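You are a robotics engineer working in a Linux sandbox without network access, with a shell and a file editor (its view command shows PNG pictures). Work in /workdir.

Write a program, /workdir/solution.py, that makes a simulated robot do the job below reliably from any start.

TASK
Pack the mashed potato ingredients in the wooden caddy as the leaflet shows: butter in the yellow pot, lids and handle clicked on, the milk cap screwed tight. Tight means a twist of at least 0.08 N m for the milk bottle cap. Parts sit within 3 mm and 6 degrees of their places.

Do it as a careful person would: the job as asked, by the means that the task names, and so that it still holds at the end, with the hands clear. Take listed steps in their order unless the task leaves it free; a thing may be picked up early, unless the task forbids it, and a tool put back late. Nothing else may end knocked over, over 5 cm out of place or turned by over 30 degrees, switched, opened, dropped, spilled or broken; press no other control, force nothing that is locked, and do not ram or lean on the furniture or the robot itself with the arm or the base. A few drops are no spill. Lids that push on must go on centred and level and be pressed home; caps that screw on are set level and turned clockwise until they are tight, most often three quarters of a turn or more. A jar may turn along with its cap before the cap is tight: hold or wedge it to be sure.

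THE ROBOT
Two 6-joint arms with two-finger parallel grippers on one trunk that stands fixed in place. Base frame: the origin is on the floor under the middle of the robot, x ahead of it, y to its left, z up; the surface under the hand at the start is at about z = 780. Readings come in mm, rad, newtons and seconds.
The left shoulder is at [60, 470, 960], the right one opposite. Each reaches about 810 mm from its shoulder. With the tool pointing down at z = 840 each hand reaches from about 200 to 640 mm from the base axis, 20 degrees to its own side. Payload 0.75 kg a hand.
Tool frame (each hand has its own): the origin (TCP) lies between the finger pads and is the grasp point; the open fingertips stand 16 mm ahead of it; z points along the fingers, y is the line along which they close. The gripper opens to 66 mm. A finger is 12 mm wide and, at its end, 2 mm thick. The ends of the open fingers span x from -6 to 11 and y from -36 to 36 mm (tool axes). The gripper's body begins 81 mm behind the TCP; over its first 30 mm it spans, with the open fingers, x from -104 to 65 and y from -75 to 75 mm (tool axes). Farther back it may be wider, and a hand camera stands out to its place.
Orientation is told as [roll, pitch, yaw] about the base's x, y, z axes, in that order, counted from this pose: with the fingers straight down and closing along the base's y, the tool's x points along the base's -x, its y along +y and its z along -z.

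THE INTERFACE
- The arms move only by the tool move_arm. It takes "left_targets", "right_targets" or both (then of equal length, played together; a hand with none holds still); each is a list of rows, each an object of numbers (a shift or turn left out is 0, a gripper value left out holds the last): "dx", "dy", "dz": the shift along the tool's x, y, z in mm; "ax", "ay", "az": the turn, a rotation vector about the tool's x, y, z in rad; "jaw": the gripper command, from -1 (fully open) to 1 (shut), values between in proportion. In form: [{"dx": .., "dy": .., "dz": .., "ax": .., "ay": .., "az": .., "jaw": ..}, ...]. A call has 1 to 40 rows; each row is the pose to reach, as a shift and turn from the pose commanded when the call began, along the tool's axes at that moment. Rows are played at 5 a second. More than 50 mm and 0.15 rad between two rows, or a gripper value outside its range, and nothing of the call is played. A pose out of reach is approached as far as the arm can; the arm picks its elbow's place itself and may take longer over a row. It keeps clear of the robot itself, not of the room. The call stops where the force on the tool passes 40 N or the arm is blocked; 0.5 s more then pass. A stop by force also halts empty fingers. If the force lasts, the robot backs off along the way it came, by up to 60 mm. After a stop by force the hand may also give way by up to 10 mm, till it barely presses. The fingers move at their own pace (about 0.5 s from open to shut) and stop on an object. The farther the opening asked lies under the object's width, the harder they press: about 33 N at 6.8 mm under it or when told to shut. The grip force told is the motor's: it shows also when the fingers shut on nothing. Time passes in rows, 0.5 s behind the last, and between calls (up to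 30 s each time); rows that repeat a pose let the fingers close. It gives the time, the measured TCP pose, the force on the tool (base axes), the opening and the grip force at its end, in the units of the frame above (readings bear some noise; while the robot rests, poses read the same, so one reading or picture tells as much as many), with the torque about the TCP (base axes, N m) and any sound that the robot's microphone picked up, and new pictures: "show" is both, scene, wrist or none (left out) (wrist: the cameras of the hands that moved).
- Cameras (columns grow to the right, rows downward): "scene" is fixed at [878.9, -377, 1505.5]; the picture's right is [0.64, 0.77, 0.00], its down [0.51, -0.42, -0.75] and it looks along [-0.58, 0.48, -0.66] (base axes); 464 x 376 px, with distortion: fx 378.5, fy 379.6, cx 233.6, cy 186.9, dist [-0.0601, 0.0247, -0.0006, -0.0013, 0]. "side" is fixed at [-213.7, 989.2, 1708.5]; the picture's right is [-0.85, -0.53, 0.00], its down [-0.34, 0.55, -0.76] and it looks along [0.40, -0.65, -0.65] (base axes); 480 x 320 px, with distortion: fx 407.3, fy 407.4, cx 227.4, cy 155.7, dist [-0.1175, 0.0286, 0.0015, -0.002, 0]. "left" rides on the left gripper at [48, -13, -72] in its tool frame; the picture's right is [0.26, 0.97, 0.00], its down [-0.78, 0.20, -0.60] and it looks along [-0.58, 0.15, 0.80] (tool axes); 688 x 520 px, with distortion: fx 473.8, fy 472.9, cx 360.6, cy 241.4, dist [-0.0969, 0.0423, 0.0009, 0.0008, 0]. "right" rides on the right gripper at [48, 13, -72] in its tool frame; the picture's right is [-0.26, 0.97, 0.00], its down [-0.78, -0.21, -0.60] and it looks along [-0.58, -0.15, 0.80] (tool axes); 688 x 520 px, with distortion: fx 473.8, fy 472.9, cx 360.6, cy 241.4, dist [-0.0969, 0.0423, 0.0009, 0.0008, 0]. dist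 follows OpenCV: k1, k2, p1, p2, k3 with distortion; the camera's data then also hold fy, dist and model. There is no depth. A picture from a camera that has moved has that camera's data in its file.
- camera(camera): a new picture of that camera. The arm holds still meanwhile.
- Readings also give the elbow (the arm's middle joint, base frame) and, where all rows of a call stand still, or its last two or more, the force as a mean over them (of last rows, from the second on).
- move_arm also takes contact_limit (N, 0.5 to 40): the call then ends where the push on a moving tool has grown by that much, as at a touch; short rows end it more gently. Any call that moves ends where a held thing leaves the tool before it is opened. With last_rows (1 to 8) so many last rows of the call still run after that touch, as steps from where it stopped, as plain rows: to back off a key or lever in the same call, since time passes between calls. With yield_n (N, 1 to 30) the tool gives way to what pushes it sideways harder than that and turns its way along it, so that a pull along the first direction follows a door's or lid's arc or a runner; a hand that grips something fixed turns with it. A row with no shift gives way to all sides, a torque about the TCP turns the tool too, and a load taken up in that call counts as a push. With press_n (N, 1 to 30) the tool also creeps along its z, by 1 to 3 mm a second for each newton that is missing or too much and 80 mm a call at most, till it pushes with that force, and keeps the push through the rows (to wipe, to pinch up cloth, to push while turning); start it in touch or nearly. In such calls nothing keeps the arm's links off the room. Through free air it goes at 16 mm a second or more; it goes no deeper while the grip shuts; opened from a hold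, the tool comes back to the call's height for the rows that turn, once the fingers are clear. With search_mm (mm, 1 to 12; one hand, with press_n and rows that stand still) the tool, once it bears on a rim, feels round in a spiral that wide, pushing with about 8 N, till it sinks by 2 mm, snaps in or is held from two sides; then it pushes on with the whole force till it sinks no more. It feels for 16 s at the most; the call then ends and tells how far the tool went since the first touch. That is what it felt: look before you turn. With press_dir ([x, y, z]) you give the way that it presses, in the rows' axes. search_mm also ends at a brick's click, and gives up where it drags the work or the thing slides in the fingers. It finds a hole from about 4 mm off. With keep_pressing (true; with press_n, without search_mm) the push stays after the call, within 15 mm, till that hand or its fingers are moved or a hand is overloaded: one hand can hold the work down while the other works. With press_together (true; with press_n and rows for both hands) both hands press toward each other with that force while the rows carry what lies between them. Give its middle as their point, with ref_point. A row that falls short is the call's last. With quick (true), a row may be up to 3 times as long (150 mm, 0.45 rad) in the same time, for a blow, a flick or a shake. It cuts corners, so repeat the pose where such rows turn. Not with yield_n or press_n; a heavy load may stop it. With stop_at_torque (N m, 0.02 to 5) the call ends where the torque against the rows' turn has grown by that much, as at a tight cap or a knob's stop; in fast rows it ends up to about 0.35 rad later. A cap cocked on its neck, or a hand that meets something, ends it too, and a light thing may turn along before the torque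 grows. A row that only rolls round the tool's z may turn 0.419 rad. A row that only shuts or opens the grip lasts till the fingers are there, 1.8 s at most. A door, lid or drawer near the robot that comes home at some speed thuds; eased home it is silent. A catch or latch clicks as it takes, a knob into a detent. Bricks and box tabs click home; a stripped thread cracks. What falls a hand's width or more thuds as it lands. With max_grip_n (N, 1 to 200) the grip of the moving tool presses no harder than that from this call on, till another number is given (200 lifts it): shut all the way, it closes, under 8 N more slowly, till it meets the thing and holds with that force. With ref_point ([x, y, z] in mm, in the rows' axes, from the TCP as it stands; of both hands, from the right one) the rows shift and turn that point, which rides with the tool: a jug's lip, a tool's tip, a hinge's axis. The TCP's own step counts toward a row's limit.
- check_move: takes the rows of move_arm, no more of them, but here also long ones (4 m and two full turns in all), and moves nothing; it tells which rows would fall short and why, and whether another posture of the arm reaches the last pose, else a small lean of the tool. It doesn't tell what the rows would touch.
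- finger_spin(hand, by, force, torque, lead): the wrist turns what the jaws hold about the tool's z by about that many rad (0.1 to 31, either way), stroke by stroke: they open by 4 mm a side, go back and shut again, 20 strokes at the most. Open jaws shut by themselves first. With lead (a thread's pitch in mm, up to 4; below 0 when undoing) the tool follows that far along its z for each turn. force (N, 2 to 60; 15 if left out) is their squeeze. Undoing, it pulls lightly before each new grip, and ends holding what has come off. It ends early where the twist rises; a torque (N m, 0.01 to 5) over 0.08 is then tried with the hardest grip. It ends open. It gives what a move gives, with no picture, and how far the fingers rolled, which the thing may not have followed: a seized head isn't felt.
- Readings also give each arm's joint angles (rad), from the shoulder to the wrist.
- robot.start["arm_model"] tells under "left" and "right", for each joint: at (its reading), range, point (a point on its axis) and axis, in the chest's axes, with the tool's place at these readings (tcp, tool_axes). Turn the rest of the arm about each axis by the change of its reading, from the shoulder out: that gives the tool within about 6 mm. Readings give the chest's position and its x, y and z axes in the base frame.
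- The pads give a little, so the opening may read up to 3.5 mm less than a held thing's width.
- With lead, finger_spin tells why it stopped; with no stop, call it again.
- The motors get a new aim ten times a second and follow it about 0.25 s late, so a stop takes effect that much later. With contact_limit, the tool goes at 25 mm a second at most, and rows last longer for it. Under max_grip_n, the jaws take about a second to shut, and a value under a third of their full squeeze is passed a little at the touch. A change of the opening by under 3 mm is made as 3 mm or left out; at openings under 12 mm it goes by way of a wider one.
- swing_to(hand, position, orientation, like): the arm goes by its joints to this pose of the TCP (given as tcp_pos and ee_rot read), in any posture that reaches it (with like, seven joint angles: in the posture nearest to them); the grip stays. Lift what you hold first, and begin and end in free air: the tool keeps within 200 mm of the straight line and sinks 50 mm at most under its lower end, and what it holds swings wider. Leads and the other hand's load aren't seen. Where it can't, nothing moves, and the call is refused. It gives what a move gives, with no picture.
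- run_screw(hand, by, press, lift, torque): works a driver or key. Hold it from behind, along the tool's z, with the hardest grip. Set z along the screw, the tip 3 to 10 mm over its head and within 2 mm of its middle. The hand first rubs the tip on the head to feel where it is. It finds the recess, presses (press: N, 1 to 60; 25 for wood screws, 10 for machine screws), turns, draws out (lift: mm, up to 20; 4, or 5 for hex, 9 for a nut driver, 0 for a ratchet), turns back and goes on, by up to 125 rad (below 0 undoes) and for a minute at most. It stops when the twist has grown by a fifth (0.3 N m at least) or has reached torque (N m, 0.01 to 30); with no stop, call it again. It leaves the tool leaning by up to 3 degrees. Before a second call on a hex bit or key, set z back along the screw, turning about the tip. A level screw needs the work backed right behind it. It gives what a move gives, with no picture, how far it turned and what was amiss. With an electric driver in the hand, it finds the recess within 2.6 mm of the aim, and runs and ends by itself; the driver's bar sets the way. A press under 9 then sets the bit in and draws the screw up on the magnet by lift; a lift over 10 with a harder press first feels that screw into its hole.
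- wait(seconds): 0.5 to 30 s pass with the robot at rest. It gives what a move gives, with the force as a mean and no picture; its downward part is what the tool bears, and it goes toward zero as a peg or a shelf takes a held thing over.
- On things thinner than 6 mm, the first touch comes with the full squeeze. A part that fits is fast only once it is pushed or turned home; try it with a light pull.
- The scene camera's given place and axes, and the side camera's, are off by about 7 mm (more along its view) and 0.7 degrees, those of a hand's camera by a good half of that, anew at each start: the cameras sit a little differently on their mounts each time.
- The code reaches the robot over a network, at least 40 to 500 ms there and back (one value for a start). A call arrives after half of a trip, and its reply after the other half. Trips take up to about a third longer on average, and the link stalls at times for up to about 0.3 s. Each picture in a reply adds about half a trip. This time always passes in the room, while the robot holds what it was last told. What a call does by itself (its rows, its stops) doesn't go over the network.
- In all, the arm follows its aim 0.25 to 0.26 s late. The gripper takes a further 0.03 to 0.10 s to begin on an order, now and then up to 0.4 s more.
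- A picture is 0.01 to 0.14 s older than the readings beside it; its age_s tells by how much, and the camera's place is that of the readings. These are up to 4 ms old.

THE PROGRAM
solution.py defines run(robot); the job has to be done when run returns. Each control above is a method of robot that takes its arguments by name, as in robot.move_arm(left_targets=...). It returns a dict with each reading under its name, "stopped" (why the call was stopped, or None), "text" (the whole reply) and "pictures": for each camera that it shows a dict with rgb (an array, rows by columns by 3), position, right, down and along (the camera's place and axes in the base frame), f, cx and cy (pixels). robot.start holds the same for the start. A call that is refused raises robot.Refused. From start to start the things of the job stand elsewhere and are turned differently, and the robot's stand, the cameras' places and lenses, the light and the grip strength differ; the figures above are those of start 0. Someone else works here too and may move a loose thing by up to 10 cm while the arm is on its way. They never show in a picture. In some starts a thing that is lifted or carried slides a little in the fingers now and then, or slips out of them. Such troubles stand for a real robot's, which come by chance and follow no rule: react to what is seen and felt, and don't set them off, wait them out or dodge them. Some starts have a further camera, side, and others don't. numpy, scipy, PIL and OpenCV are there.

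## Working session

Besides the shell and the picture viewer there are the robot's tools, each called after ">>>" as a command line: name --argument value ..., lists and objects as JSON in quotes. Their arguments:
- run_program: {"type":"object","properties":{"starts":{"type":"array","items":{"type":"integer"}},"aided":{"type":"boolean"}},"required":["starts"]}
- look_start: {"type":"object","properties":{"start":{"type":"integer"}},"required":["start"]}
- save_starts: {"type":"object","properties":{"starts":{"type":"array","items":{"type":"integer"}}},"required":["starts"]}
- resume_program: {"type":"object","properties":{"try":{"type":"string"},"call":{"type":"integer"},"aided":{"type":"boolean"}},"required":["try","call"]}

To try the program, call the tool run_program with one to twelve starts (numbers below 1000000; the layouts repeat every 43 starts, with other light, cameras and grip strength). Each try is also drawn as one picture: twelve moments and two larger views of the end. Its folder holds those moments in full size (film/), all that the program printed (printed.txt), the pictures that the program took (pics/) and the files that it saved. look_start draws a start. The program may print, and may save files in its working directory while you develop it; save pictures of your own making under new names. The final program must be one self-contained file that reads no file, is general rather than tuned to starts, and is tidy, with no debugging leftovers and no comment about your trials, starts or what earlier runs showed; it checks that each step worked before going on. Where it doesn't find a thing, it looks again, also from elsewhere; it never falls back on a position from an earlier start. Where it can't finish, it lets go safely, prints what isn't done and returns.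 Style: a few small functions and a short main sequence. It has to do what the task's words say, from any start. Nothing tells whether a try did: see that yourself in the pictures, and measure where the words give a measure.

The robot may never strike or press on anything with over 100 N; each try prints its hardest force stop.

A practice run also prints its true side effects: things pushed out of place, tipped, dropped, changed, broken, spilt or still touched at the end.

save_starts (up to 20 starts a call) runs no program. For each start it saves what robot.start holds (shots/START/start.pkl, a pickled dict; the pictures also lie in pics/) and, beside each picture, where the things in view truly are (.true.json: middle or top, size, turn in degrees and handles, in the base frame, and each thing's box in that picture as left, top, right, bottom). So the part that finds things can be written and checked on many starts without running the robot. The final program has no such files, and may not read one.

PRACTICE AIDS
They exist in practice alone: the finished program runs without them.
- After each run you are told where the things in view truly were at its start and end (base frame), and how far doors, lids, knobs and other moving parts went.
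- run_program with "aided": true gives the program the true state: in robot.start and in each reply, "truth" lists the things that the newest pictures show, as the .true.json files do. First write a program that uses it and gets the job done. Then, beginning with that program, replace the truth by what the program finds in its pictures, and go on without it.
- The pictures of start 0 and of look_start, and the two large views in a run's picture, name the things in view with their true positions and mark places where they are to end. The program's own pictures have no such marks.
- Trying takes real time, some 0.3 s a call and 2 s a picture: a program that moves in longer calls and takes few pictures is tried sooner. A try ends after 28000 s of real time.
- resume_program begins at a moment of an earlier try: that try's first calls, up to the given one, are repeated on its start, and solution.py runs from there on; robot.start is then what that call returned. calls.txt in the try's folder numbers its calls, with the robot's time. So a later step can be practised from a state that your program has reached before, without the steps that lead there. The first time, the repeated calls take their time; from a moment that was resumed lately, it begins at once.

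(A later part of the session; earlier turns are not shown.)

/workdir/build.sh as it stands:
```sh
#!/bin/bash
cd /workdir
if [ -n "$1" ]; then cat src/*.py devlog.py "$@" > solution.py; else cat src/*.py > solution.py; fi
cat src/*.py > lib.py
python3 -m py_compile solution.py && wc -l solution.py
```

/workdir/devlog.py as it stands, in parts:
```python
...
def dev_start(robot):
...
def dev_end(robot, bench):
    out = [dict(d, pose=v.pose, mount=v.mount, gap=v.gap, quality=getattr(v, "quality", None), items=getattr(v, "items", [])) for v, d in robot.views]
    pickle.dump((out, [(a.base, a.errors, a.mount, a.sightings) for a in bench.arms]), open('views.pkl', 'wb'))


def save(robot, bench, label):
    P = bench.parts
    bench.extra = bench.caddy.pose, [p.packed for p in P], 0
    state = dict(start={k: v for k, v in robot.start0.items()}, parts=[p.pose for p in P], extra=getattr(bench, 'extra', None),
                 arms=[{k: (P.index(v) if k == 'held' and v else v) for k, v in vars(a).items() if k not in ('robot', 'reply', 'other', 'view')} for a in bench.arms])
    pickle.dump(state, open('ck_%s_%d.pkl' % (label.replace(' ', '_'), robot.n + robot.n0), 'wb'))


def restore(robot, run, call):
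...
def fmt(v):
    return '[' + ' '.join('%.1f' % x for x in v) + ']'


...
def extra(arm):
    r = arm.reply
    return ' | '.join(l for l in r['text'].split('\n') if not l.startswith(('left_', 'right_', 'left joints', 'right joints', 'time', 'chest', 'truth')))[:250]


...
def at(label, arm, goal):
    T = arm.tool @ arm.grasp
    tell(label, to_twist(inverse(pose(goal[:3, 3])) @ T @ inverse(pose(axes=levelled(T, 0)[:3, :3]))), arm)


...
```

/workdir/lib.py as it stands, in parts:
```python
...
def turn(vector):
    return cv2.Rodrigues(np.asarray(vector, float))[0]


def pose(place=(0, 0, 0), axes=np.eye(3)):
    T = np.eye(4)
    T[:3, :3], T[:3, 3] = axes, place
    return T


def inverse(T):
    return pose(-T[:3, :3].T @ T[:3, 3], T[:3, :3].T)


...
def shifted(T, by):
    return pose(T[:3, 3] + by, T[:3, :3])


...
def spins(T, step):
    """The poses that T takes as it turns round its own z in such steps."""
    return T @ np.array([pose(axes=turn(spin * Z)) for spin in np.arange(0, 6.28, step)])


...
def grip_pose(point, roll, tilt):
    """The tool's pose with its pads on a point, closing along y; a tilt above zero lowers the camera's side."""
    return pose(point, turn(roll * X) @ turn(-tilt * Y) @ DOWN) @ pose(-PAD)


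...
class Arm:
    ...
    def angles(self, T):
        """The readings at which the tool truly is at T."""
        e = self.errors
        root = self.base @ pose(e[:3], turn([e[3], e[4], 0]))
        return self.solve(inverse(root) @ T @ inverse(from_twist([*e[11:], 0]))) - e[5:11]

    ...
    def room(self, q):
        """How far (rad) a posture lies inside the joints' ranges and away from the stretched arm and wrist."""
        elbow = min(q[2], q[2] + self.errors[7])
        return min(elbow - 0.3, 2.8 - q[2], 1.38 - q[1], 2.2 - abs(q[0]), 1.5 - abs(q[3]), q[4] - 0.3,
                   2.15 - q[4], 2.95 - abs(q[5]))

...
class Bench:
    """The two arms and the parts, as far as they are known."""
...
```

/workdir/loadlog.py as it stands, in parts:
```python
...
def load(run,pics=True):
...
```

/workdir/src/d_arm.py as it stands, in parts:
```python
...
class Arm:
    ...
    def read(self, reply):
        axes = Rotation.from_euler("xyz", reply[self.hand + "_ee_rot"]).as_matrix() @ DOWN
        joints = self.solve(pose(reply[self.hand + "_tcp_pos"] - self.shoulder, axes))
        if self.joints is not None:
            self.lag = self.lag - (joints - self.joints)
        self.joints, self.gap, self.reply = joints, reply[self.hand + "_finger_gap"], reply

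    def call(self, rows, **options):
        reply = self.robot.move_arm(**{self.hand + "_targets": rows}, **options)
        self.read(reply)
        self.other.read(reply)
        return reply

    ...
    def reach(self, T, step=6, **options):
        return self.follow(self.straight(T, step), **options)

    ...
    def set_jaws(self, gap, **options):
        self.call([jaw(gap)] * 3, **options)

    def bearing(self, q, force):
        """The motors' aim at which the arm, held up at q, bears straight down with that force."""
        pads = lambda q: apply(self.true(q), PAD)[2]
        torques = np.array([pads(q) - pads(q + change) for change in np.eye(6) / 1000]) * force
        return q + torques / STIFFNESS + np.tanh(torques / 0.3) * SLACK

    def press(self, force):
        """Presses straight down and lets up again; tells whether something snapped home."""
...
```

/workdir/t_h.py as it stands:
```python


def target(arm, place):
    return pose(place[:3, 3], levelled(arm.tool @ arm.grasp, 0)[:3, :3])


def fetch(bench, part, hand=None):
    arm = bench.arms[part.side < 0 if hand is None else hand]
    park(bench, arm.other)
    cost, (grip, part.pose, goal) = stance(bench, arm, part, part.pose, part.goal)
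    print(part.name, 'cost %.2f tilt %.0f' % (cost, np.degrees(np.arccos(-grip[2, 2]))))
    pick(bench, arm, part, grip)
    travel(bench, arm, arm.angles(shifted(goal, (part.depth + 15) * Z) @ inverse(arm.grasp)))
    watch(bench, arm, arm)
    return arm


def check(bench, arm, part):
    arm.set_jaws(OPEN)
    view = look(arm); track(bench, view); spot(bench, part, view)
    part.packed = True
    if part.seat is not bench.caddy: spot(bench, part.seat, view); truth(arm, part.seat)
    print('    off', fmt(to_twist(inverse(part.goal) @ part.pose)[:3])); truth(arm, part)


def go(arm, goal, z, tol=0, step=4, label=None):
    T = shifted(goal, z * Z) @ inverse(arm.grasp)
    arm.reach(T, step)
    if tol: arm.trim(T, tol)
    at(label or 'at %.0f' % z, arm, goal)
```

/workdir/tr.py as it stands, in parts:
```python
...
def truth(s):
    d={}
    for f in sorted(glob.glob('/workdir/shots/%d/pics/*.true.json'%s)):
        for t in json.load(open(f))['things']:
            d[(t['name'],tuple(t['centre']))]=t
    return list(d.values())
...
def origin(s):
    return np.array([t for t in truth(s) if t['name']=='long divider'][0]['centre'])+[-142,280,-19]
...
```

```bash
cd /workdir; ls runs/028*/ | head -30; tail -25 runs/028*/printed.txt; cat tr.py; python3 -c "
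import tr,json
for t in tr.truth(6): print(t)
" | cut -c1-260
```

```text
calls.txt
ck_above_cap_409.pkl
ck_bottle_400.pkl
ck_lids_381.pkl
film
film.png
log.pkl
pics
printed.txt
solution.py
views.pkl
    press 20 [-1.2 2.2 -1.7 0.4 0.1 0.0] F [0.5 0.8 -0.3] gap 55.4 heard: snap
    at 2 [0.4 0.3 2.3 0.1 0.1 0.0] F [-0.7 1.3 -1.1] gap 55.4 
    track caddy q0.63 n682 [0.1 0.2 0.1 -0.1 0.1 0.1]
    spot purple lid q0.88 n73 [-0.3 0.9 0.4 0.0 -0.1 0.0]
    spot purple pot q0.82 n20 [0.1 0.4 0.3 0.0 0.0 -0.0]
    TRUE purple pot [-36.3 73.4 6.0 62.0] tilt 0
    off [-0.4 -0.3 0.1]
    TRUE purple lid [-36.3 73.4 54.0 67.0] tilt 0
milk bottle cost 0.00 tilt 0
    spot milk bottle q0.78 n141 [0.3 0.4 -0.7 -0.0 0.0 0.0]
    grip [0.7 0.2 -0.8 0.1 0.1 0.1] F [0.8 0.2 -2.1] gap 44.7 
    held milk bottle q0.70 n119 [-0.2 1.6 -1.5 0.2 0.1 0.0]
    track caddy q0.59 n239 [-0.3 1.5 0.4 0.0 0.2 0.1]
    at 46 [0.4 -0.4 44.8 -0.4 0.1 -0.0] F [1.2 0.8 -1.5] gap 44.7 
    at 2 [-0.2 0.3 3.4 -0.0 -0.1 0.0] F [0.4 -0.5 -1.0] gap 44.7 
    track caddy q0.62 n317 [0.3 -0.0 -0.4 0.1 -0.5 -0.2]
    spot milk bottle q0.64 n76 [-1.3 -0.3 -4.3 0.0 -0.1 0.0]
    off [-1.4 0.2 -0.5]
    TRUE milk bottle [36.3 -73.4 6.0 97.0] tilt 0
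milk cap cost 0.00 tilt 0
    spot milk cap q0.95 n56 [0.1 0.8 -0.0 0.0 0.0 -0.0]
    grip [-0.0 0.2 -0.9 0.0 -0.2 -0.6] F [-0.2 1.1 0.3] gap 33.8 
    held milk cap q0.89 n46 [-0.6 1.0 -0.6 0.5 -0.6 0.0]
    track caddy q0.64 n348 [0.2 0.1 0.3 -0.0 -0.0 0.1]
    spot milk bottle q0.89 n51 [-0.1 -0.1 0.9 -0.1 0.1 0.0]
import json,glob,numpy as np,collections
def truth(s):
    d={}
    for f in sorted(glob.glob('/workdir/shots/%d/pics/*.true.json'%s)):
        for t in json.load(open(f))['things']:
            d[(t['name'],tuple(t['centre']))]=t
    return list(d.values())
NOM={'cream cheese pot':(-67,205),'celery leaves pot':(-67,290),'garlic pot':(-67,375),'green pot lid':(23,205),'butter cube':(23,290),'butter pot':(23,375),'yellow pot lid':(113,205),'purple pot lid':(113,290),'blue pot lid':(113,375),'small milk bottle':(-57,-195),'milk bottle cap':(-72,-265),'salt shaker':(-12,-320),'pepper shaker':(-12,-382)}
def origin(s):
    return np.array([t for t in truth(s) if t['name']=='long divider'][0]['centre'])+[-142,280,-19]
if __name__=='__main__':
  for s in range(30):
    T=truth(s); o=origin(s); out=[]
    for t in T:
        c=np.array(t['centre'])-o
        if t['name'] in NOM and (np.hypot(*(c[:2]-NOM[t['name']]))>30 or t['tilt']>3): out.append('%s(%d,%d,%d%s)'%(t['name'].replace('small ','').replace(' pot lid','L').replace('milk bottle cap','cap').split()[0][:7],*c,' t%d'%t['tilt'] if t['tilt'] else ''))
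    print(s,o[:2].astype(int),' '.join(out))
{'name': 'long divider', 'centre': [560.0, -330.0, 811.0], 'size': [216.0, 5.0, 38.0], 'yaw': -90.0, 'tilt': 0, 'foot_top_z': [792.0, 830.0], 'box': [230, 110, 245, 130]}
{'name': 'short divider', 'centre': [515.0, -330.0, 811.0], 'size': [142.0, 5.0, 38.0], 'yaw': -90.0, 'tilt': 0, 'foot_top_z': [792.0, 830.0]}
{'name': 'short divider', 'centre': [470.0, -330.0, 811.0], 'size': [142.0, 5.0, 38.0], 'yaw': -90.0, 'tilt': 0, 'foot_top_z': [792.0, 830.0]}
{'name': 'garlic pot', 'centre': [344.0, 320.0, 820.0], 'size': [50.0, 50.0, 56.0], 'yaw': -33.0, 'tilt': 0, 'foot_top_z': [792.0, 848.0], 'box': [168, 236, 187, 262]}
{'name': 'celery leaves pot', 'centre': [353.0, 240.0, 820.0], 'size': [50.0, 50.0, 56.0], 'yaw': -90.0, 'tilt': 0, 'foot_top_z': [792.0, 848.0], 'box': [184, 218, 202, 242]}
{'name': 'cream cheese pot', 'centre': [353.0, 155.0, 820.0], 'size': [50.0, 50.0, 56.0], 'yaw': -90.0, 'tilt': 0, 'foot_top_z': [792.0, 848.0], 'box': [202, 200, 219, 224]}
{'name': 'butter pot', 'centre': [455.0, 351.0, 820.0], 'size': [50.0, 50.0, 56.0], 'yaw': 156.0, 'tilt': 0, 'foot_top_z': [792.0, 848.0], 'box': [131, 224, 151, 249]}
{'name': 'butter cube', 'centre': [443.0, 240.0, 804.0], 'size': [25.0, 25.0, 25.0], 'yaw': -78.0, 'tilt': 0, 'foot_top_z': [792.0, 817.0], 'box': [166, 212, 177, 225]}
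{'name': 'small milk bottle', 'centre': [363.0, -245.0, 837.0], 'size': [48.0, 48.0, 91.0], 'yaw': -90.0, 'tilt': 0, 'foot_top_z': [792.0, 883.0], 'box': [270, 127, 285, 152]}
{'name': 'salt shaker', 'centre': [408.0, -370.0, 823.0], 'size': [28.0, 28.0, 63.0], 'yaw': -90.0, 'tilt': 0, 'foot_top_z': [792.0, 855.0], 'box': [280, 112, 288, 128]}
{'name': 'pepper shaker', 'centre': [408.0, -432.0, 823.0], 'size': [28.0, 28.0, 63.0], 'yaw': -90.0, 'tilt': 0, 'foot_top_z': [792.0, 855.0], 'box': [288, 104, 296, 120]}
{'name': 'purple pot lid', 'centre': [533.0, 240.0, 798.0], 'size': [56.0, 56.0, 13.0], 'yaw': -90.0, 'tilt': 0, 'foot_top_z': [792.0, 805.0], 'box': [141, 198, 159, 214]}
{'name': 'green pot lid', 'centre': [443.0, 155.0, 798.0], 'size': [56.0, 56.0, 13.0], 'yaw': -90.0, 'tilt': 0, 'foot_top_z': [792.0, 805.0], 'box': [180, 195, 198, 211]}
{'name': 'blue pot lid', 'centre': [533.0, 325.0, 798.0], 'size': [56.0, 56.0, 13.0], 'yaw': -90.0, 'tilt': 0, 'foot_top_z': [792.0, 805.0], 'box': [122, 215, 140, 232]}
{'name': 'yellow pot lid', 'centre': [533.0, 155.0, 798.0], 'size': [56.0, 56.0, 13.0], 'yaw': -90.0, 'tilt': 0, 'foot_top_z': [792.0, 805.0], 'box': [160, 183, 177, 198]}
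{'name': 'milk bottle cap', 'centre': [348.0, -315.0, 799.0], 'size': [35.0, 35.0, 15.0], 'yaw': -90.0, 'tilt': 0, 'foot_top_z': [792.0, 807.0], 'box': [285, 134, 295, 142]}
```

```bash
cd /workdir; cat > rc.py <<'E'
from lib import *
import tr,pickle
class R: pass
r=R(); r.start=pickle.load(open('shots/6/start.pkl','rb'))
b=Bench(r)
for s in range(30):
    o=tr.origin(s); out=[]
    st=pickle.load(open('shots/%d/start.pkl'%s,'rb')); r.start=st; b=Bench(r)
    for a in b.arms:
        a.base=pose(a.shoulder-o)
        for tilt in range(0,70,5):
            g=grip_pose(9*Z,0,np.radians(tilt)); g2=grip_pose(9*Z,0,-np.radians(tilt))
            n=max(sum(a.room(a.angles(T@gg))>0.05 for T in spins(pose([37,-74,86]),np.pi/18)) for gg in (g,g2))
            if n>=7: out.append((tilt,n*10)); break
    print(s,o,np.round(b.arms[0].shoulder),out)
E
./build.sh; python3 rc.py
```

```text
1318 solution.py
0 [318. 100. 792.] [ 60. 470. 960.] [(0, np.int64(330)), (0, np.int64(330))]
1 [368. -50. 792.] [ 60. 470. 960.] [(40, np.int64(80)), (0, np.int64(340))]
2 [368. 100. 792.] [ 60. 470. 960.] [(0, np.int64(330)), (10, np.int64(80))]
3 [518. -50. 792.] [ 60. 470. 960.] [(10, np.int64(100))]
4 [418. -50. 792.] [ 60. 470. 960.] [(50, np.int64(80)), (0, np.int64(330))]
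5 [418. -50. 792.] [ 60. 470. 960.] [(50, np.int64(70)), (0, np.int64(330))]
6 [418. -50. 792.] [ 60. 470. 960.] [(50, np.int64(70)), (0, np.int64(330))]
7 [318.   0. 792.] [ 60. 470. 960.] [(15, np.int64(90)), (0, np.int64(330))]
8 [468.  50. 792.] [ 60. 470. 960.] [(30, np.int64(70)), (20, np.int64(80))]
9 [518.  50. 792.] [ 60. 470. 960.] [(45, np.int64(80)), (30, np.int64(70))]
10 [368.   0. 792.] [ 60. 470. 960.] [(25, np.int64(90)), (0, np.int64(330))]
11 [368.   0. 792.] [ 60. 470. 960.] [(25, np.int64(90)), (0, np.int64(330))]
12 [368.  50. 792.] [ 60. 470. 960.] [(10, np.int64(100)), (0, np.int64(330))]
13 [ 518. -100.  792.] [ 60. 470. 960.] [(0, np.int64(330))]
14 [318. -50. 792.] [ 60. 470. 960.] [(30, np.int64(80)), (0, np.int64(330))]
15 [318. -50. 792.] [ 60. 470. 960.] [(30, np.int64(80)), (0, np.int64(330))]
16 [468. -50. 792.] [ 60. 470. 960.] [(0, np.int64(330))]
17 [468.   0. 792.] [ 60. 470. 960.] [(45, np.int64(70)), (10, np.int64(130))]
18 [468.  50. 792.] [ 60. 470. 960.] [(30, np.int64(70)), (20, np.int64(80))]
19 [418. -50. 792.] [ 60. 470. 960.] [(50, np.int64(70)), (0, np.int64(330))]
20 [368.  50. 792.] [ 60. 470. 960.] [(10, np.int64(100)), (0, np.int64(330))]
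21 [318. 100. 792.] [ 60. 470. 960.] [(0, np.int64(330)), (0, np.int64(280))]
22 [468.  50. 792.] [ 60. 470. 960.] [(30, np.int64(70)), (20, np.int64(80))]
23 [368. 100. 792.] [ 60. 470. 960.] [(0, np.int64(330)), (10, np.int64(80))]
24 [468. -50. 792.] [ 60. 470. 960.] [(0, np.int64(330))]
25 [468.  50. 792.] [ 60. 470. 960.] [(30, np.int64(70)), (20, np.int64(80))]
26 [468.  50. 792.] [ 60. 470. 960.] [(30, np.int64(70)), (20, np.int64(80))]
27 [468. 100. 792.] [ 60. 470. 960.] [(20, np.int64(100)), (30, np.int64(70))]
28 [368. -50. 792.] [ 60. 470. 960.] [(40, np.int64(80)), (0, np.int64(340))]
29 [368. -50. 792.] [ 60. 470. 960.] [(40, np.int64(80)), (0, np.int64(340))]
```

```bash
cd /workdir
cat > t_c.py <<'E'


def yaws(arm, label):
    r = arm.call([{}], show='scene'); h = arm.hand
    T = {t['name']: t for t in r['truth']}
    print('  ', label, *['%s %s z%s yaw %s tilt %s;' % (n[-6:], fmt(np.array(T[n]['centre'][:2]) - [418, -50]), T[n]['foot_top_z'][0] - 792, T[n]['yaw'], T[n]['tilt']) for n in ('small milk bottle', 'milk bottle cap') if n in T], 'F', fmt(r[h + '_force']), 'T', r[h + '_torque'], 'q6 %.0f' % np.degrees(arm.joints[5]))


def twist(arm, by, force, **k):
    T = arm.tool @ arm.grasp; n = int(abs(by) / 0.1) + 1
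    path = [arm.angles(T @ pose(axes=turn(by * s * Z)) @ inverse(arm.grasp)) for s in np.linspace(0, 1, n + 1)]
    aims = [arm.bearing(path[0], force * s) for s in (0.3, 0.6, 1, 1)] + [arm.bearing(q, force) for q in path] + [arm.bearing(path[-1], force * s) for s in (1, 1, .5, 0)]
    rows = arm.rows(aims); arm.lag = path[-1] - arm.joints
    r = arm.call(rows, **k); arm.lag = arm.lag * (not r['stopped'])
    print('    twist', by, force, r['stopped'], extra(arm))


def run(robot):
    robot = dev_start(robot); bench = restore(robot, '028', 409)
    try:
        arm = bench.arms[1]; part = arm.held
        goal = target(arm, part.goal)
        T = goal @ pose([0, 0, 16], turn((arm.joints[5] + 2.6) * Z))
        arm.reach(T @ inverse(arm.grasp), 30); goal = target(arm, part.goal)
        go(arm, goal, 14, 0.8); yaws(arm, 'above'); go(arm, goal, 2, step=2.5); yaws(arm, 'down')
        save(robot, bench, 'on neck')
        arm.press(4); at('press', arm, goal); yaws(arm, 'pressed')
        for f in (2, 2, 2, 8, 8, 8, 16, 16, 24, 24):
            twist(arm, -0.5, f); at('tw', arm, goal); yaws(arm, 'f%d' % f)
    finally:
        dev_end(robot, bench)
E
./build.sh t_h.py t_c.py
```

```text
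1499 solution.py
```

>>> resume_program --try "028_start6" --call 409 --aided true

```text
start 6: the program ran to its end; ended at 1187 s after 29 calls; force stops 0; side effects: caddy milk cap is still touched; picture: runs/029_start6/film.png
truly, at the start (base frame, mm): long divider middle [560.0, -330.0, 811.0], turned -90.0 degrees; short divider middle [515.0, -330.0, 811.0], turned -90.0 degrees; short divider middle [470.0, -330.0, 811.0], turned -90.0 degrees; garlic pot middle [344.0, 320.0, 820.0], turned -33.0 degrees; celery leaves pot middle [353.0, 240.0, 820.0], turned -90.0 degrees; cream cheese pot middle [353.0, 155.0, 820.0], turned -90.0 degrees; butter pot middle [455.0, 351.0, 820.0], turned 156.0 degrees; butter cube middle [443.0, 240.0, 804.0], turned -78.0 degrees; small milk bottle middle [363.0, -245.0, 837.0], turned -90.0 degrees; salt shaker middle [408.0, -370.0, 823.0], turned -90.0 degrees; pepper shaker middle [408.0, -432.0, 823.0], turned -90.0 degrees; purple pot lid middle [533.0, 240.0, 798.0], turned -90.0 degrees; green pot lid middle [443.0, 155.0, 798.0], turned -90.0 degrees; blue pot lid middle [533.0, 325.0, 798.0], turned -90.0 degrees; yellow pot lid middle [533.0, 155.0, 798.0], turned -90.0 degrees; milk bottle cap middle [348.0, -315.0, 799.0], turned -90.0 degrees
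truly, at the end (base frame, mm): long divider middle [403.0, -43.0, 817.0], turned -91.0 degrees; short divider middle [403.0, -80.0, 817.0], turned 179.0 degrees; short divider middle [404.0, -6.0, 817.0], turned 179.0 degrees; garlic pot middle [368.0, 31.0, 826.0], turned -45.0 degrees; celery leaves pot middle [367.0, -42.0, 826.0], turned -123.0 degrees; cream cheese pot middle [442.0, 31.0, 826.0], turned -85.0 degrees; butter pot middle [441.0, -43.0, 826.0], turned 82.0 degrees; butter cube middle [442.0, -43.0, 826.0], turned -141.0 degrees; small milk bottle middle [434.0, -121.0, 844.0], turned -82.0 degrees; salt shaker middle [408.0, -370.0, 823.0], turned -90.0 degrees; pepper shaker middle [408.0, -432.0, 823.0], turned -90.0 degrees; purple pot lid middle [368.0, 31.0, 853.0], turned -125.0 degrees; green pot lid middle [367.0, -42.0, 853.0], turned -133.0 degrees; blue pot lid middle [442.0, 31.0, 853.0], turned -118.0 degrees; yellow pot lid middle [441.0, -43.0, 853.0], turned -115.0 degrees; milk bottle cap middle [434.0, -121.0, 888.0], turned 159.0 degrees
, 0.11, 0.01] q6 -149
    press [0.1 -1.0 2.8 -0.1 -0.0 -0.0] F [-0.6 -1.3 -0.6] gap 33.8 
   pressed bottle [19.0 -67.0] z6.0 yaw -76.0 tilt 0; le cap [19.0 -67.0] z90.0 yaw 78.0 tilt 0; F [0.5 1.2 -0.7] T [-0.06, 0.09, 0.02] q6 -149
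    twist -0.5 2 None 
    tw [-0.7 -1.6 2.5 -0.2 -0.0 0.0] F [-1.7 -0.9 -0.6] gap 33.8 
   f2 bottle [18.0 -68.0] z6.0 yaw -78.0 tilt 0; le cap [19.0 -67.0] z90.0 yaw 50.0 tilt 0; F [-1.1 -1.4 -1.1] T [-0.03, 0.04, 0.0] q6 -120
    twist -0.5 2 None 
    tw [-1.6 -2.1 2.2 -0.2 -0.1 -0.0] F [0.8 0.4 1.0] gap 33.8 
   f2 bottle [18.0 -68.0] z6.0 yaw -80.0 tilt 0; le cap [18.0 -68.0] z90.0 yaw 21.0 tilt 0; F [0.0 0.5 -1.0] T [0.0, 0.03, 0.0] q6 -91
    twist -0.5 2 None 
    tw [-1.9 -1.8 1.8 -0.1 -0.1 -0.0] F [1.2 1.5 4.0] gap 33.8 
   f2 bottle [17.0 -68.0] z6.0 yaw -81.0 tilt 0; le cap [18.0 -68.0] z90.0 yaw -8.0 tilt 0; F [1.6 1.7 2.2] T [-0.08, 0.07, 0.03] q6 -63
    twist -0.5 8 None 
    tw [-2.5 -2.0 1.6 -0.2 -0.2 0.0] F [1.8 1.3 4.6] gap 33.8 
   f8 bottle [17.0 -69.0] z6.0 yaw -81.0 tilt 0; le cap [17.0 -69.0] z90.0 yaw -36.0 tilt 0; F [2.5 1.8 4.0] T [-0.13, 0.22, 0.03] q6 -34
    twist -0.5 8 None 
    tw [-2.9 -2.4 1.2 -0.1 -0.4 -0.0] F [1.5 1.5 -2.5] gap 33.8 
   f8 bottle [17.0 -70.0] z6.0 yaw -82.0 tilt 0; le cap [17.0 -70.0] z89.0 yaw -65.0 tilt 0; F [3.0 2.7 1.7] T [-0.08, 0.1, 0.0] q6 -6
    twist -0.5 8 None 
    tw [-2.3 -2.4 1.0 -0.2 -0.6 -0.0] F [0.1 -0.2 2.7] gap 33.8 
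   f8 bottle [17.0 -70.0] z6.0 yaw -82.0 tilt 0; le cap [17.0 -70.0] z89.0 yaw -94.0 tilt 0; F [-0.4 0.1 0.3] T [0.11, -0.01, 0.01] q6 23
    twist -0.5 16 None 
    tw [-1.8 -2.2 0.1 -0.0 -0.7 0.0] F [3.4 4.3 4.8] gap 33.8 
   f16 bottle [17.0 -70.0] z6.0 yaw -82.0 tilt 0; le cap [17.0 -70.0] z89.0 yaw -122.0 tilt 0; F [3.9 3.9 3.7] T [-0.09, 0.07, 0.02] q6 51
    twist -0.5 16 None 
    tw [-1.4 -2.3 -0.2 -0.1 -0.9 0.0] F [2.3 1.4 2.9] gap 33.8 
   f16 bottle [17.0 -70.0] z6.0 yaw -82.0 tilt 0; le cap [17.0 -69.0] z89.0 yaw -151.0 tilt 0; F [2.8 2.2 2.0] T [-0.03, -0.11, 0.01] q6 80
    twist -0.5 24 None 
    tw [-2.0 -3.6 -5.7 -0.5 -0.5 -0.0] F [-0.6 -1.0 -2.3] gap 33.0 
   f24 bottle [16.0 -71.0] z6.0 yaw -82.0 tilt 0; le cap [16.0 -71.0] z89.0 yaw -173.0 tilt 0; F [-0.7 -0.8 -2.5] T [0.05, -0.07, 0.04] q6 109
    twist -0.5 24 None 
    tw [-1.9 -4.0 -8.4 -0.7 -0.2 -0.0] F [1.7 2.1 4.2] gap 33.0 
   f24 bottle [16.0 -71.0] z6.0 yaw -82.0 tilt 0; le cap [16.0 -71.0] z88.0 yaw 159.0 tilt 0; F [0.9 2.1 1.4] T [-0.01, 0.02, 0.03] q6 137
```

```bash
cd /workdir; head -8 runs/029*/printed.txt | cut -c1-250; ls runs/029*/ runs/029*/film; cat runs/029*/calls.txt | tail -32 | cut -c1-150
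```

```text
    at 14 [-0.2 0.0 14.9 -0.1 0.1 0.0] F [0.8 1.8 -0.3] gap 33.8 
   above bottle [20.0 -67.0] z6.0 yaw -75.0 tilt 0; le cap [18.0 -66.0] z102.0 yaw 78.0 tilt 1; F [0.8 0.4 0.9] T [-0.04, 0.08, 0.01] q6 -149
    at 2 [0.3 -0.5 2.8 -0.1 0.0 0.0] F [2.5 3.4 2.9] gap 33.8 
   down bottle [19.0 -67.0] z6.0 yaw -76.0 tilt 0; le cap [19.0 -67.0] z90.0 yaw 78.0 tilt 1; F [3.3 3.7 3.2] T [-0.11, 0.11, 0.01] q6 -149
    press [0.1 -1.0 2.8 -0.1 -0.0 -0.0] F [-0.6 -1.3 -0.6] gap 33.8 
   pressed bottle [19.0 -67.0] z6.0 yaw -76.0 tilt 0; le cap [19.0 -67.0] z90.0 yaw 78.0 tilt 0; F [0.5 1.2 -0.7] T [-0.06, 0.09, 0.02] q6 -149
    twist -0.5 2 None 
    tw [-0.7 -1.6 2.5 -0.2 -0.0 0.0] F [-1.7 -0.9 -0.6] gap 33.8 
runs/029_start6/:
calls.txt
ck_on_neck_416.pkl
film
film.png
log.pkl
pics
printed.txt
solution.py
views.pkl

runs/029_start6/film:
00_848s.png
01_940s.png
02_993s.png
03_1104s.png
04_1130s.png
05_1139s.png
06_1145s.png
07_1155s.png
08_1165s.png
09_1176s.png
10_1181s.png
11_1187s.png
407 1106.2 s move_arm
408 1111.4 s move_arm
409 1112.5 s move_arm
410 1119.2 s move_arm
411 1121.2 s move_arm
412 1122.9 s move_arm
413 1124.6 s move_arm
414 1125.6 s move_arm
415 1128.5 s move_arm
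416 1129.6 s move_arm
417 1133.1 s move_arm
418 1134.2 s move_arm
419 1138.3 s move_arm
420 1139.4 s move_arm
421 1143.5 s move_arm
422 1144.6 s move_arm
423 1148.6 s move_arm
424 1149.7 s move_arm
425 1153.9 s move_arm
426 1155.0 s move_arm
427 1159.1 s move_arm
428 1160.2 s move_arm
429 1164.4 s move_arm
430 1165.4 s move_arm
431 1169.5 s move_arm
432 1170.6 s move_arm
433 1174.7 s move_arm
434 1175.8 s move_arm
435 1179.9 s move_arm
436 1181.0 s move_arm
437 1185.1 s move_arm
438 1186.2 s move_arm
```

View /workdir/runs/029_start6/film.png

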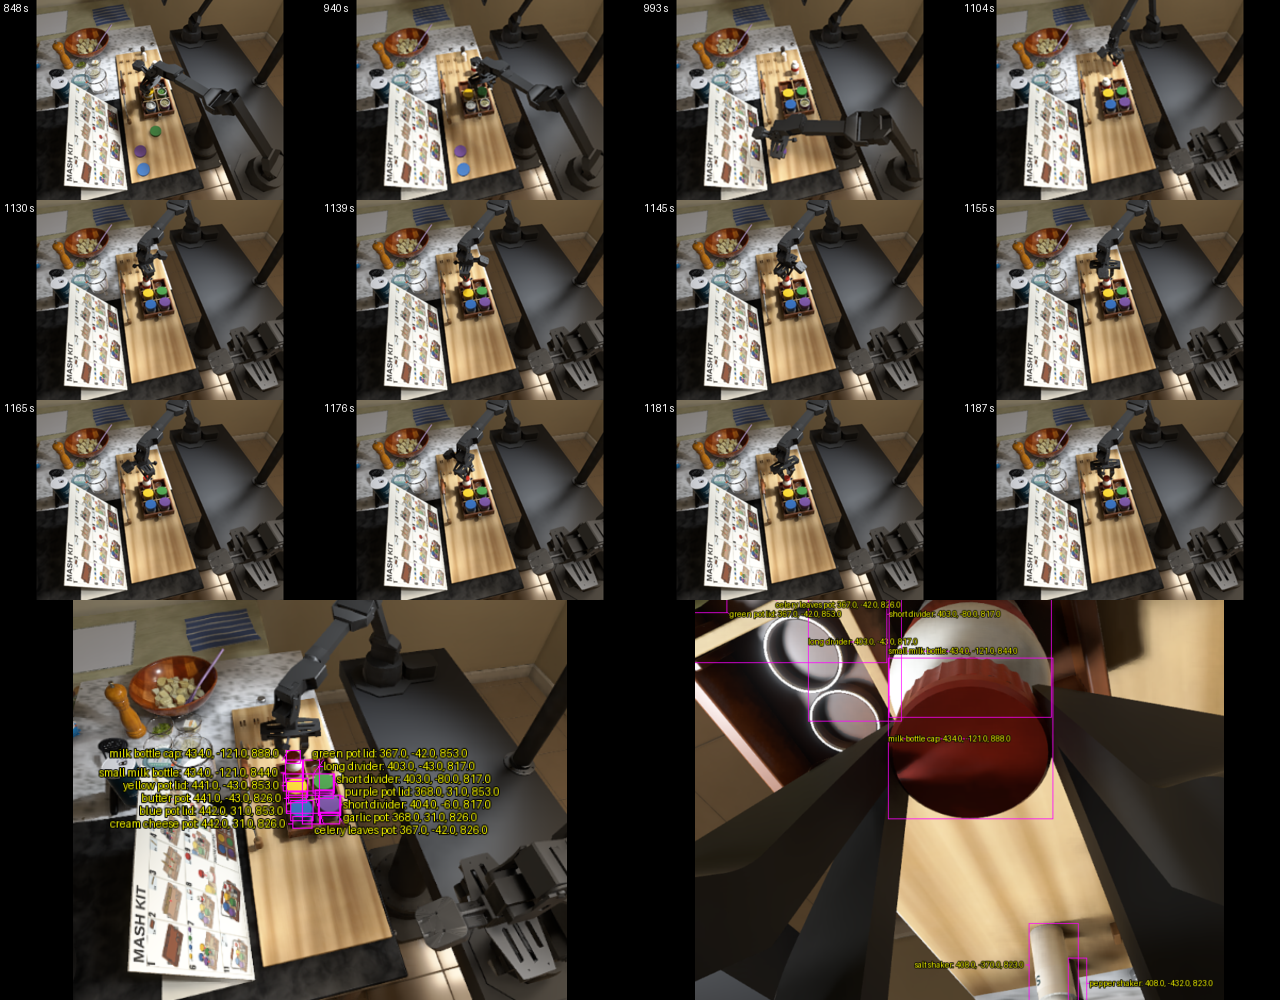

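```bash
cd /workdir; python3 - <<'E'
s=open('t_c.py').read()
s=s[:s.index('def twist')]+'''def twist(arm, by, force, hold=False, **k):
    T = arm.tool @ arm.grasp; n = int(abs(by) / 0.12) + 1
    path = [arm.angles(T @ pose(axes=turn(by * s * Z)) @ inverse(arm.grasp)) for s in np.linspace(0, 1, n + 1)]
    aims = [arm.bearing(path[0], force * s) for s in (0.3, 0.6, 1, 1)] + [arm.bearing(q, force) for q in path] + [arm.bearing(path[-1], force * s) for s in (1, 1, 1)]
    rows = arm.rows(aims); arm.lag = aims[-1] - arm.joints
    r = arm.call(rows, **k); arm.lag = arm.lag * (not r['stopped'])
    print('    twist', by, force, r['stopped'], 'F', fmt(r['right_force']), 'T', r['right_torque'], 'lag6 %.1f' % (arm.lag[5] * 1000), extra(arm))
    q = arm.joints; rows = arm.rows([q, q, q]); arm.lag = np.zeros(6); arm.call(rows)


def run(robot):
    robot = dev_start(robot); bench = restore(robot, '029', 416)
    try:
        arm = bench.arms[1]; part = arm.held
        goal = target(arm, part.goal)
        for f in (2, 2):
            twist(arm, -2.5, f, stop_at_torque=0.06); at('tw', arm, goal); yaws(arm, 'f%d' % f)
        arm.set_jaws(45)
        arm.reach(arm.tool @ pose(axes=turn(-5 * Z / 2)), 30); arm.reach(arm.tool @ pose(axes=turn(-5 * Z / 2)), 30)
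        go(arm, target(arm, goal), 2, 0.8); arm.set_jaws(0)
        save(robot, bench, 'regrip')
        for f in (0, 0, 0, 0, 8, 8, 16, 16):
            twist(arm, -0.6, f); yaws(arm, 'f%d' % f)
    finally:
        dev_end(robot, bench)
'''
open('t_c.py','w').write(s)
E
./build.sh t_h.py t_c.py
```

```text
1501 solution.py
```

>>> resume_program --try "029_start6" --call 416 --aided true

```text
start 6: the program ran to its end; ended at 1211 s after 42 calls; force stops 0; side effects: caddy milk cap is still touched; picture: runs/030_start6/film.png
truly, at the start (base frame, mm): long divider middle [560.0, -330.0, 811.0], turned -90.0 degrees; short divider middle [515.0, -330.0, 811.0], turned -90.0 degrees; short divider middle [470.0, -330.0, 811.0], turned -90.0 degrees; garlic pot middle [344.0, 320.0, 820.0], turned -33.0 degrees; celery leaves pot middle [353.0, 240.0, 820.0], turned -90.0 degrees; cream cheese pot middle [353.0, 155.0, 820.0], turned -90.0 degrees; butter pot middle [455.0, 351.0, 820.0], turned 156.0 degrees; butter cube middle [443.0, 240.0, 804.0], turned -78.0 degrees; small milk bottle middle [363.0, -245.0, 837.0], turned -90.0 degrees; salt shaker middle [408.0, -370.0, 823.0], turned -90.0 degrees; pepper shaker middle [408.0, -432.0, 823.0], turned -90.0 degrees; purple pot lid middle [533.0, 240.0, 798.0], turned -90.0 degrees; green pot lid middle [443.0, 155.0, 798.0], turned -90.0 degrees; blue pot lid middle [533.0, 325.0, 798.0], turned -90.0 degrees; yellow pot lid middle [533.0, 155.0, 798.0], turned -90.0 degrees; milk bottle cap middle [348.0, -315.0, 799.0], turned -90.0 degrees
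truly, at the end (base frame, mm): long divider middle [403.0, -43.0, 817.0], turned -91.0 degrees; short divider middle [403.0, -80.0, 817.0], turned 179.0 degrees; short divider middle [404.0, -6.0, 817.0], turned 179.0 degrees; garlic pot middle [368.0, 31.0, 826.0], turned -45.0 degrees; celery leaves pot middle [367.0, -42.0, 826.0], turned -123.0 degrees; cream cheese pot middle [442.0, 30.0, 826.0], turned -85.0 degrees; butter pot middle [441.0, -44.0, 826.0], turned 82.0 degrees; small milk bottle middle [429.0, -120.0, 844.0], turned 114.0 degrees; salt shaker middle [408.0, -370.0, 823.0], turned -90.0 degrees; pepper shaker middle [408.0, -432.0, 823.0], turned -90.0 degrees; purple pot lid middle [368.0, 31.0, 853.0], turned -125.0 degrees; green pot lid middle [367.0, -42.0, 853.0], turned -133.0 degrees; blue pot lid middle [442.0, 30.0, 853.0], turned -118.0 degrees; yellow pot lid middle [441.0, -44.0, 853.0], turned -115.0 degrees; milk bottle cap middle [429.0, -121.0, 890.0], turned 160.0 degrees; shaker top middle [323.0, -536.0, 786.0], turned -146.0 degrees
0 yaw -77.0 tilt 0; le cap [19.0 -67.0] z90.0 yaw 71.0 tilt 0; F [-1.2 -0.4 -0.7] T [0.08, -0.03, -0.03] q6 -142
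    twist -2.5 2 stopped in row 6 (right hand): the torque grew by the amount asked; the commanded pose is now the measured one F [0.9 1.0 3.7] T [0.14, 0.03, -0.04] lag6 0.0 stopped in row 6 (right hand): the torque grew by the amount asked; the commanded pose is now the measured one
    tw [0.3 -1.1 2.6 -0.1 0.0 0.0] F [0.3 0.6 -0.2] gap 33.8 
   f2 bottle [19.0 -67.0] z6.0 yaw -77.0 tilt 0; le cap [19.0 -67.0] z90.0 yaw 71.0 tilt 0; F [1.5 1.8 0.3] T [0.09, 0.06, -0.03] q6 -142
    at 2 [-0.5 1.4 1.0 -0.4 -0.4 0.0] F [4.2 4.6 0.3] gap 44.9 right hand out of reach, approached as far as the arm can: row 1 (row 1: joint 6 at its end (1 is at the shoulder); short by 6.0 mm and 0.017 rad)
    twist -0.6 0 None F [1.6 2.5 -0.5] T [-0.07, 0.09, 0.05] lag6 5.5 
   f0 bottle [18.0 -66.0] z7.0 yaw -111.0 tilt 1; le cap [18.0 -66.0] z91.0 yaw 38.0 tilt 1; F [3.9 3.6 -0.4] T [-0.04, 0.09, 0.0] q6 -141
    twist -0.6 0 None F [-1.0 -2.0 -3.3] T [0.1, -0.08, 0.0] lag6 5.4 
   f0 bottle [18.0 -67.0] z10.0 yaw -145.0 tilt 0; le cap [18.0 -67.0] z94.0 yaw 3.0 tilt 0; F [4.4 4.0 -1.4] T [-0.06, 0.03, 0.02] q6 -107
    twist -0.6 0 None F [1.5 1.5 -1.6] T [-0.04, 0.06, 0.0] lag6 6.3 
   f0 bottle [16.0 -67.0] z11.0 yaw -179.0 tilt 1; le cap [16.0 -68.0] z96.0 yaw -31.0 tilt 1; F [3.4 3.8 -1.1] T [-0.09, 0.06, 0.0] q6 -73
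    twist -0.6 0 None F [-0.9 -0.9 -2.5] T [0.03, -0.07, 0.01] lag6 7.1 
   f0 bottle [16.0 -67.0] z13.0 yaw 147.0 tilt 1; le cap [16.0 -68.0] z98.0 yaw -65.0 tilt 1; F [4.7 3.7 -0.2] T [-0.11, 0.05, -0.01] q6 -39
    twist -0.6 8 None F [-0.8 -1.8 0.3] T [-0.13, 0.04, 0.0] lag6 3.4 
   f8 bottle [12.0 -71.0] z6.0 yaw 114.0 tilt 1; le cap [12.0 -72.0] z90.0 yaw -99.0 tilt 1; F [4.5 3.6 -1.2] T [-0.15, 0.05, -0.01] q6 -5
    twist -0.6 8 None F [2.9 3.1 12.6] T [-0.26, 0.0, 0.02] lag6 13.3 
   f8 bottle [12.0 -71.0] z6.0 yaw 114.0 tilt 1; le cap [12.0 -72.0] z90.0 yaw -133.0 tilt 1; F [3.7 4.3 -1.4] T [-0.1, 0.05, 0.01] q6 28
    twist -0.6 16 None F [5.5 6.3 17.6] T [-0.08, -0.06, 0.04] lag6 12.5 
   f16 bottle [11.0 -70.0] z6.0 yaw 114.0 tilt 1; le cap [11.0 -71.0] z90.0 yaw -166.0 tilt 1; F [2.6 2.8 -1.2] T [-0.06, 0.07, -0.01] q6 62
    twist -0.6 16 None F [4.9 6.0 17.9] T [-0.11, 0.09, 0.03] lag6 9.4 
   f16 bottle [11.0 -70.0] z6.0 yaw 114.0 tilt 1; le cap [11.0 -71.0] z90.0 yaw 160.0 tilt 1; F [3.2 2.1 -1.8] T [-0.06, 0.02, -0.02] q6 96
```

```bash
cd /workdir; cat runs/030*/printed.txt | cut -c1-220
```

```text
    twist -2.5 2 stopped in row 8 (right hand): the torque grew by the amount asked; the commanded pose is now the measured one F [-1.0 -1.8 3.0] T [0.16, -0.05, 0.01] lag6 0.0 stopped in row 8 (right hand): the torque g
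    tw [0.3 -1.1 2.6 0.0 0.1 0.0] F [-1.5 -0.6 -1.6] gap 33.8 
   f2 bottle [19.0 -67.0] z6.0 yaw -77.0 tilt 0; le cap [19.0 -67.0] z90.0 yaw 71.0 tilt 0; F [-1.2 -0.4 -0.7] T [0.08, -0.03, -0.03] q6 -142
    twist -2.5 2 stopped in row 6 (right hand): the torque grew by the amount asked; the commanded pose is now the measured one F [0.9 1.0 3.7] T [0.14, 0.03, -0.04] lag6 0.0 stopped in row 6 (right hand): the torque gre
    tw [0.3 -1.1 2.6 -0.1 0.0 0.0] F [0.3 0.6 -0.2] gap 33.8 
   f2 bottle [19.0 -67.0] z6.0 yaw -77.0 tilt 0; le cap [19.0 -67.0] z90.0 yaw 71.0 tilt 0; F [1.5 1.8 0.3] T [0.09, 0.06, -0.03] q6 -142
    at 2 [-0.5 1.4 1.0 -0.4 -0.4 0.0] F [4.2 4.6 0.3] gap 44.9 right hand out of reach, approached as far as the arm can: row 1 (row 1: joint 6 at its end (1 is at the shoulder); short by 6.0 mm and 0.017 rad)
    twist -0.6 0 None F [1.6 2.5 -0.5] T [-0.07, 0.09, 0.05] lag6 5.5 
   f0 bottle [18.0 -66.0] z7.0 yaw -111.0 tilt 1; le cap [18.0 -66.0] z91.0 yaw 38.0 tilt 1; F [3.9 3.6 -0.4] T [-0.04, 0.09, 0.0] q6 -141
    twist -0.6 0 None F [-1.0 -2.0 -3.3] T [0.1, -0.08, 0.0] lag6 5.4 
   f0 bottle [18.0 -67.0] z10.0 yaw -145.0 tilt 0; le cap [18.0 -67.0] z94.0 yaw 3.0 tilt 0; F [4.4 4.0 -1.4] T [-0.06, 0.03, 0.02] q6 -107
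    twist -0.6 0 None F [1.5 1.5 -1.6] T [-0.04, 0.06, 0.0] lag6 6.3 
   f0 bottle [16.0 -67.0] z11.0 yaw -179.0 tilt 1; le cap [16.0 -68.0] z96.0 yaw -31.0 tilt 1; F [3.4 3.8 -1.1] T [-0.09, 0.06, 0.0] q6 -73
    twist -0.6 0 None F [-0.9 -0.9 -2.5] T [0.03, -0.07, 0.01] lag6 7.1 
   f0 bottle [16.0 -67.0] z13.0 yaw 147.0 tilt 1; le cap [16.0 -68.0] z98.0 yaw -65.0 tilt 1; F [4.7 3.7 -0.2] T [-0.11, 0.05, -0.01] q6 -39
    twist -0.6 8 None F [-0.8 -1.8 0.3] T [-0.13, 0.04, 0.0] lag6 3.4 
   f8 bottle [12.0 -71.0] z6.0 yaw 114.0 tilt 1; le cap [12.0 -72.0] z90.0 yaw -99.0 tilt 1; F [4.5 3.6 -1.2] T [-0.15, 0.05, -0.01] q6 -5
    twist -0.6 8 None F [2.9 3.1 12.6] T [-0.26, 0.0, 0.02] lag6 13.3 
   f8 bottle [12.0 -71.0] z6.0 yaw 114.0 tilt 1; le cap [12.0 -72.0] z90.0 yaw -133.0 tilt 1; F [3.7 4.3 -1.4] T [-0.1, 0.05, 0.01] q6 28
    twist -0.6 16 None F [5.5 6.3 17.6] T [-0.08, -0.06, 0.04] lag6 12.5 
   f16 bottle [11.0 -70.0] z6.0 yaw 114.0 tilt 1; le cap [11.0 -71.0] z90.0 yaw -166.0 tilt 1; F [2.6 2.8 -1.2] T [-0.06, 0.07, -0.01] q6 62
    twist -0.6 16 None F [4.9 6.0 17.9] T [-0.11, 0.09, 0.03] lag6 9.4 
   f16 bottle [11.0 -70.0] z6.0 yaw 114.0 tilt 1; le cap [11.0 -71.0] z90.0 yaw 160.0 tilt 1; F [3.2 2.1 -1.8] T [-0.06, 0.02, -0.02] q6 96
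```

```bash
cd /workdir; python3 - <<'E'
s=open('t_c.py').read()
s=s[:s.index('def twist')]+'''def twist(arm, T, a, b, force, **k):
    n = int(abs(b - a) / 0.12) + 1
    path = [arm.angles(T @ pose(axes=turn(s * Z)) @ inverse(arm.grasp)) for s in np.linspace(a, b, n + 1)]
    aims = [arm.bearing(path[0], force * s) for s in (0.3, 0.6, 1, 1)] + [arm.bearing(q, force) for q in path] + [arm.bearing(path[-1], force * s) for s in (1, 1, 1, 1, 1, 1)]
    rows = arm.rows(aims); arm.lag = aims[-1] - arm.joints
    r = arm.call(rows, **k); arm.lag = arm.lag * (not r['stopped'])
    print('    twist %.1f' % b, force, 'F', fmt(r['right_force']), 'T', r['right_torque'], 'lag', fmt(arm.lag * 1000), extra(arm)[:80])
    q = path[-1]; rows = arm.rows([q, q, q]); arm.lag = q - arm.joints; arm.call(rows)


def run(robot):
    robot = dev_start(robot); bench = restore(robot, '029', 416)
    try:
        arm = bench.arms[1]; part = arm.held
        goal = shifted(target(arm, part.goal), 2 * Z)
        twist(arm, goal, 0, -2.5, 8); twist(arm, goal, -2.5, -4.9, 8); yaws(arm, 'f')
        arm.set_jaws(45)
        for s in (-3.2, -1.6, 0): arm.reach(goal @ pose(axes=turn(s * Z)) @ inverse(arm.grasp), 30)
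        go(arm, goal, 0, 0.8); arm.set_jaws(0)
        save(robot, bench, 'regrip')
        for k, f in enumerate((8, 8, 8, 8, 8, 8, 12, 12, 16, 16)):
            twist(arm, goal, -0.48 * k, -0.48 * (k + 1), f); yaws(arm, 'f%d' % f)
    finally:
        dev_end(robot, bench)
'''
s=s.replace("'F', fmt(r[h + '_force']), 'T', r[h + '_torque'], ","")
open('t_c.py','w').write(s)
E
./build.sh t_h.py t_c.py
```

```text
1500 solution.py
```

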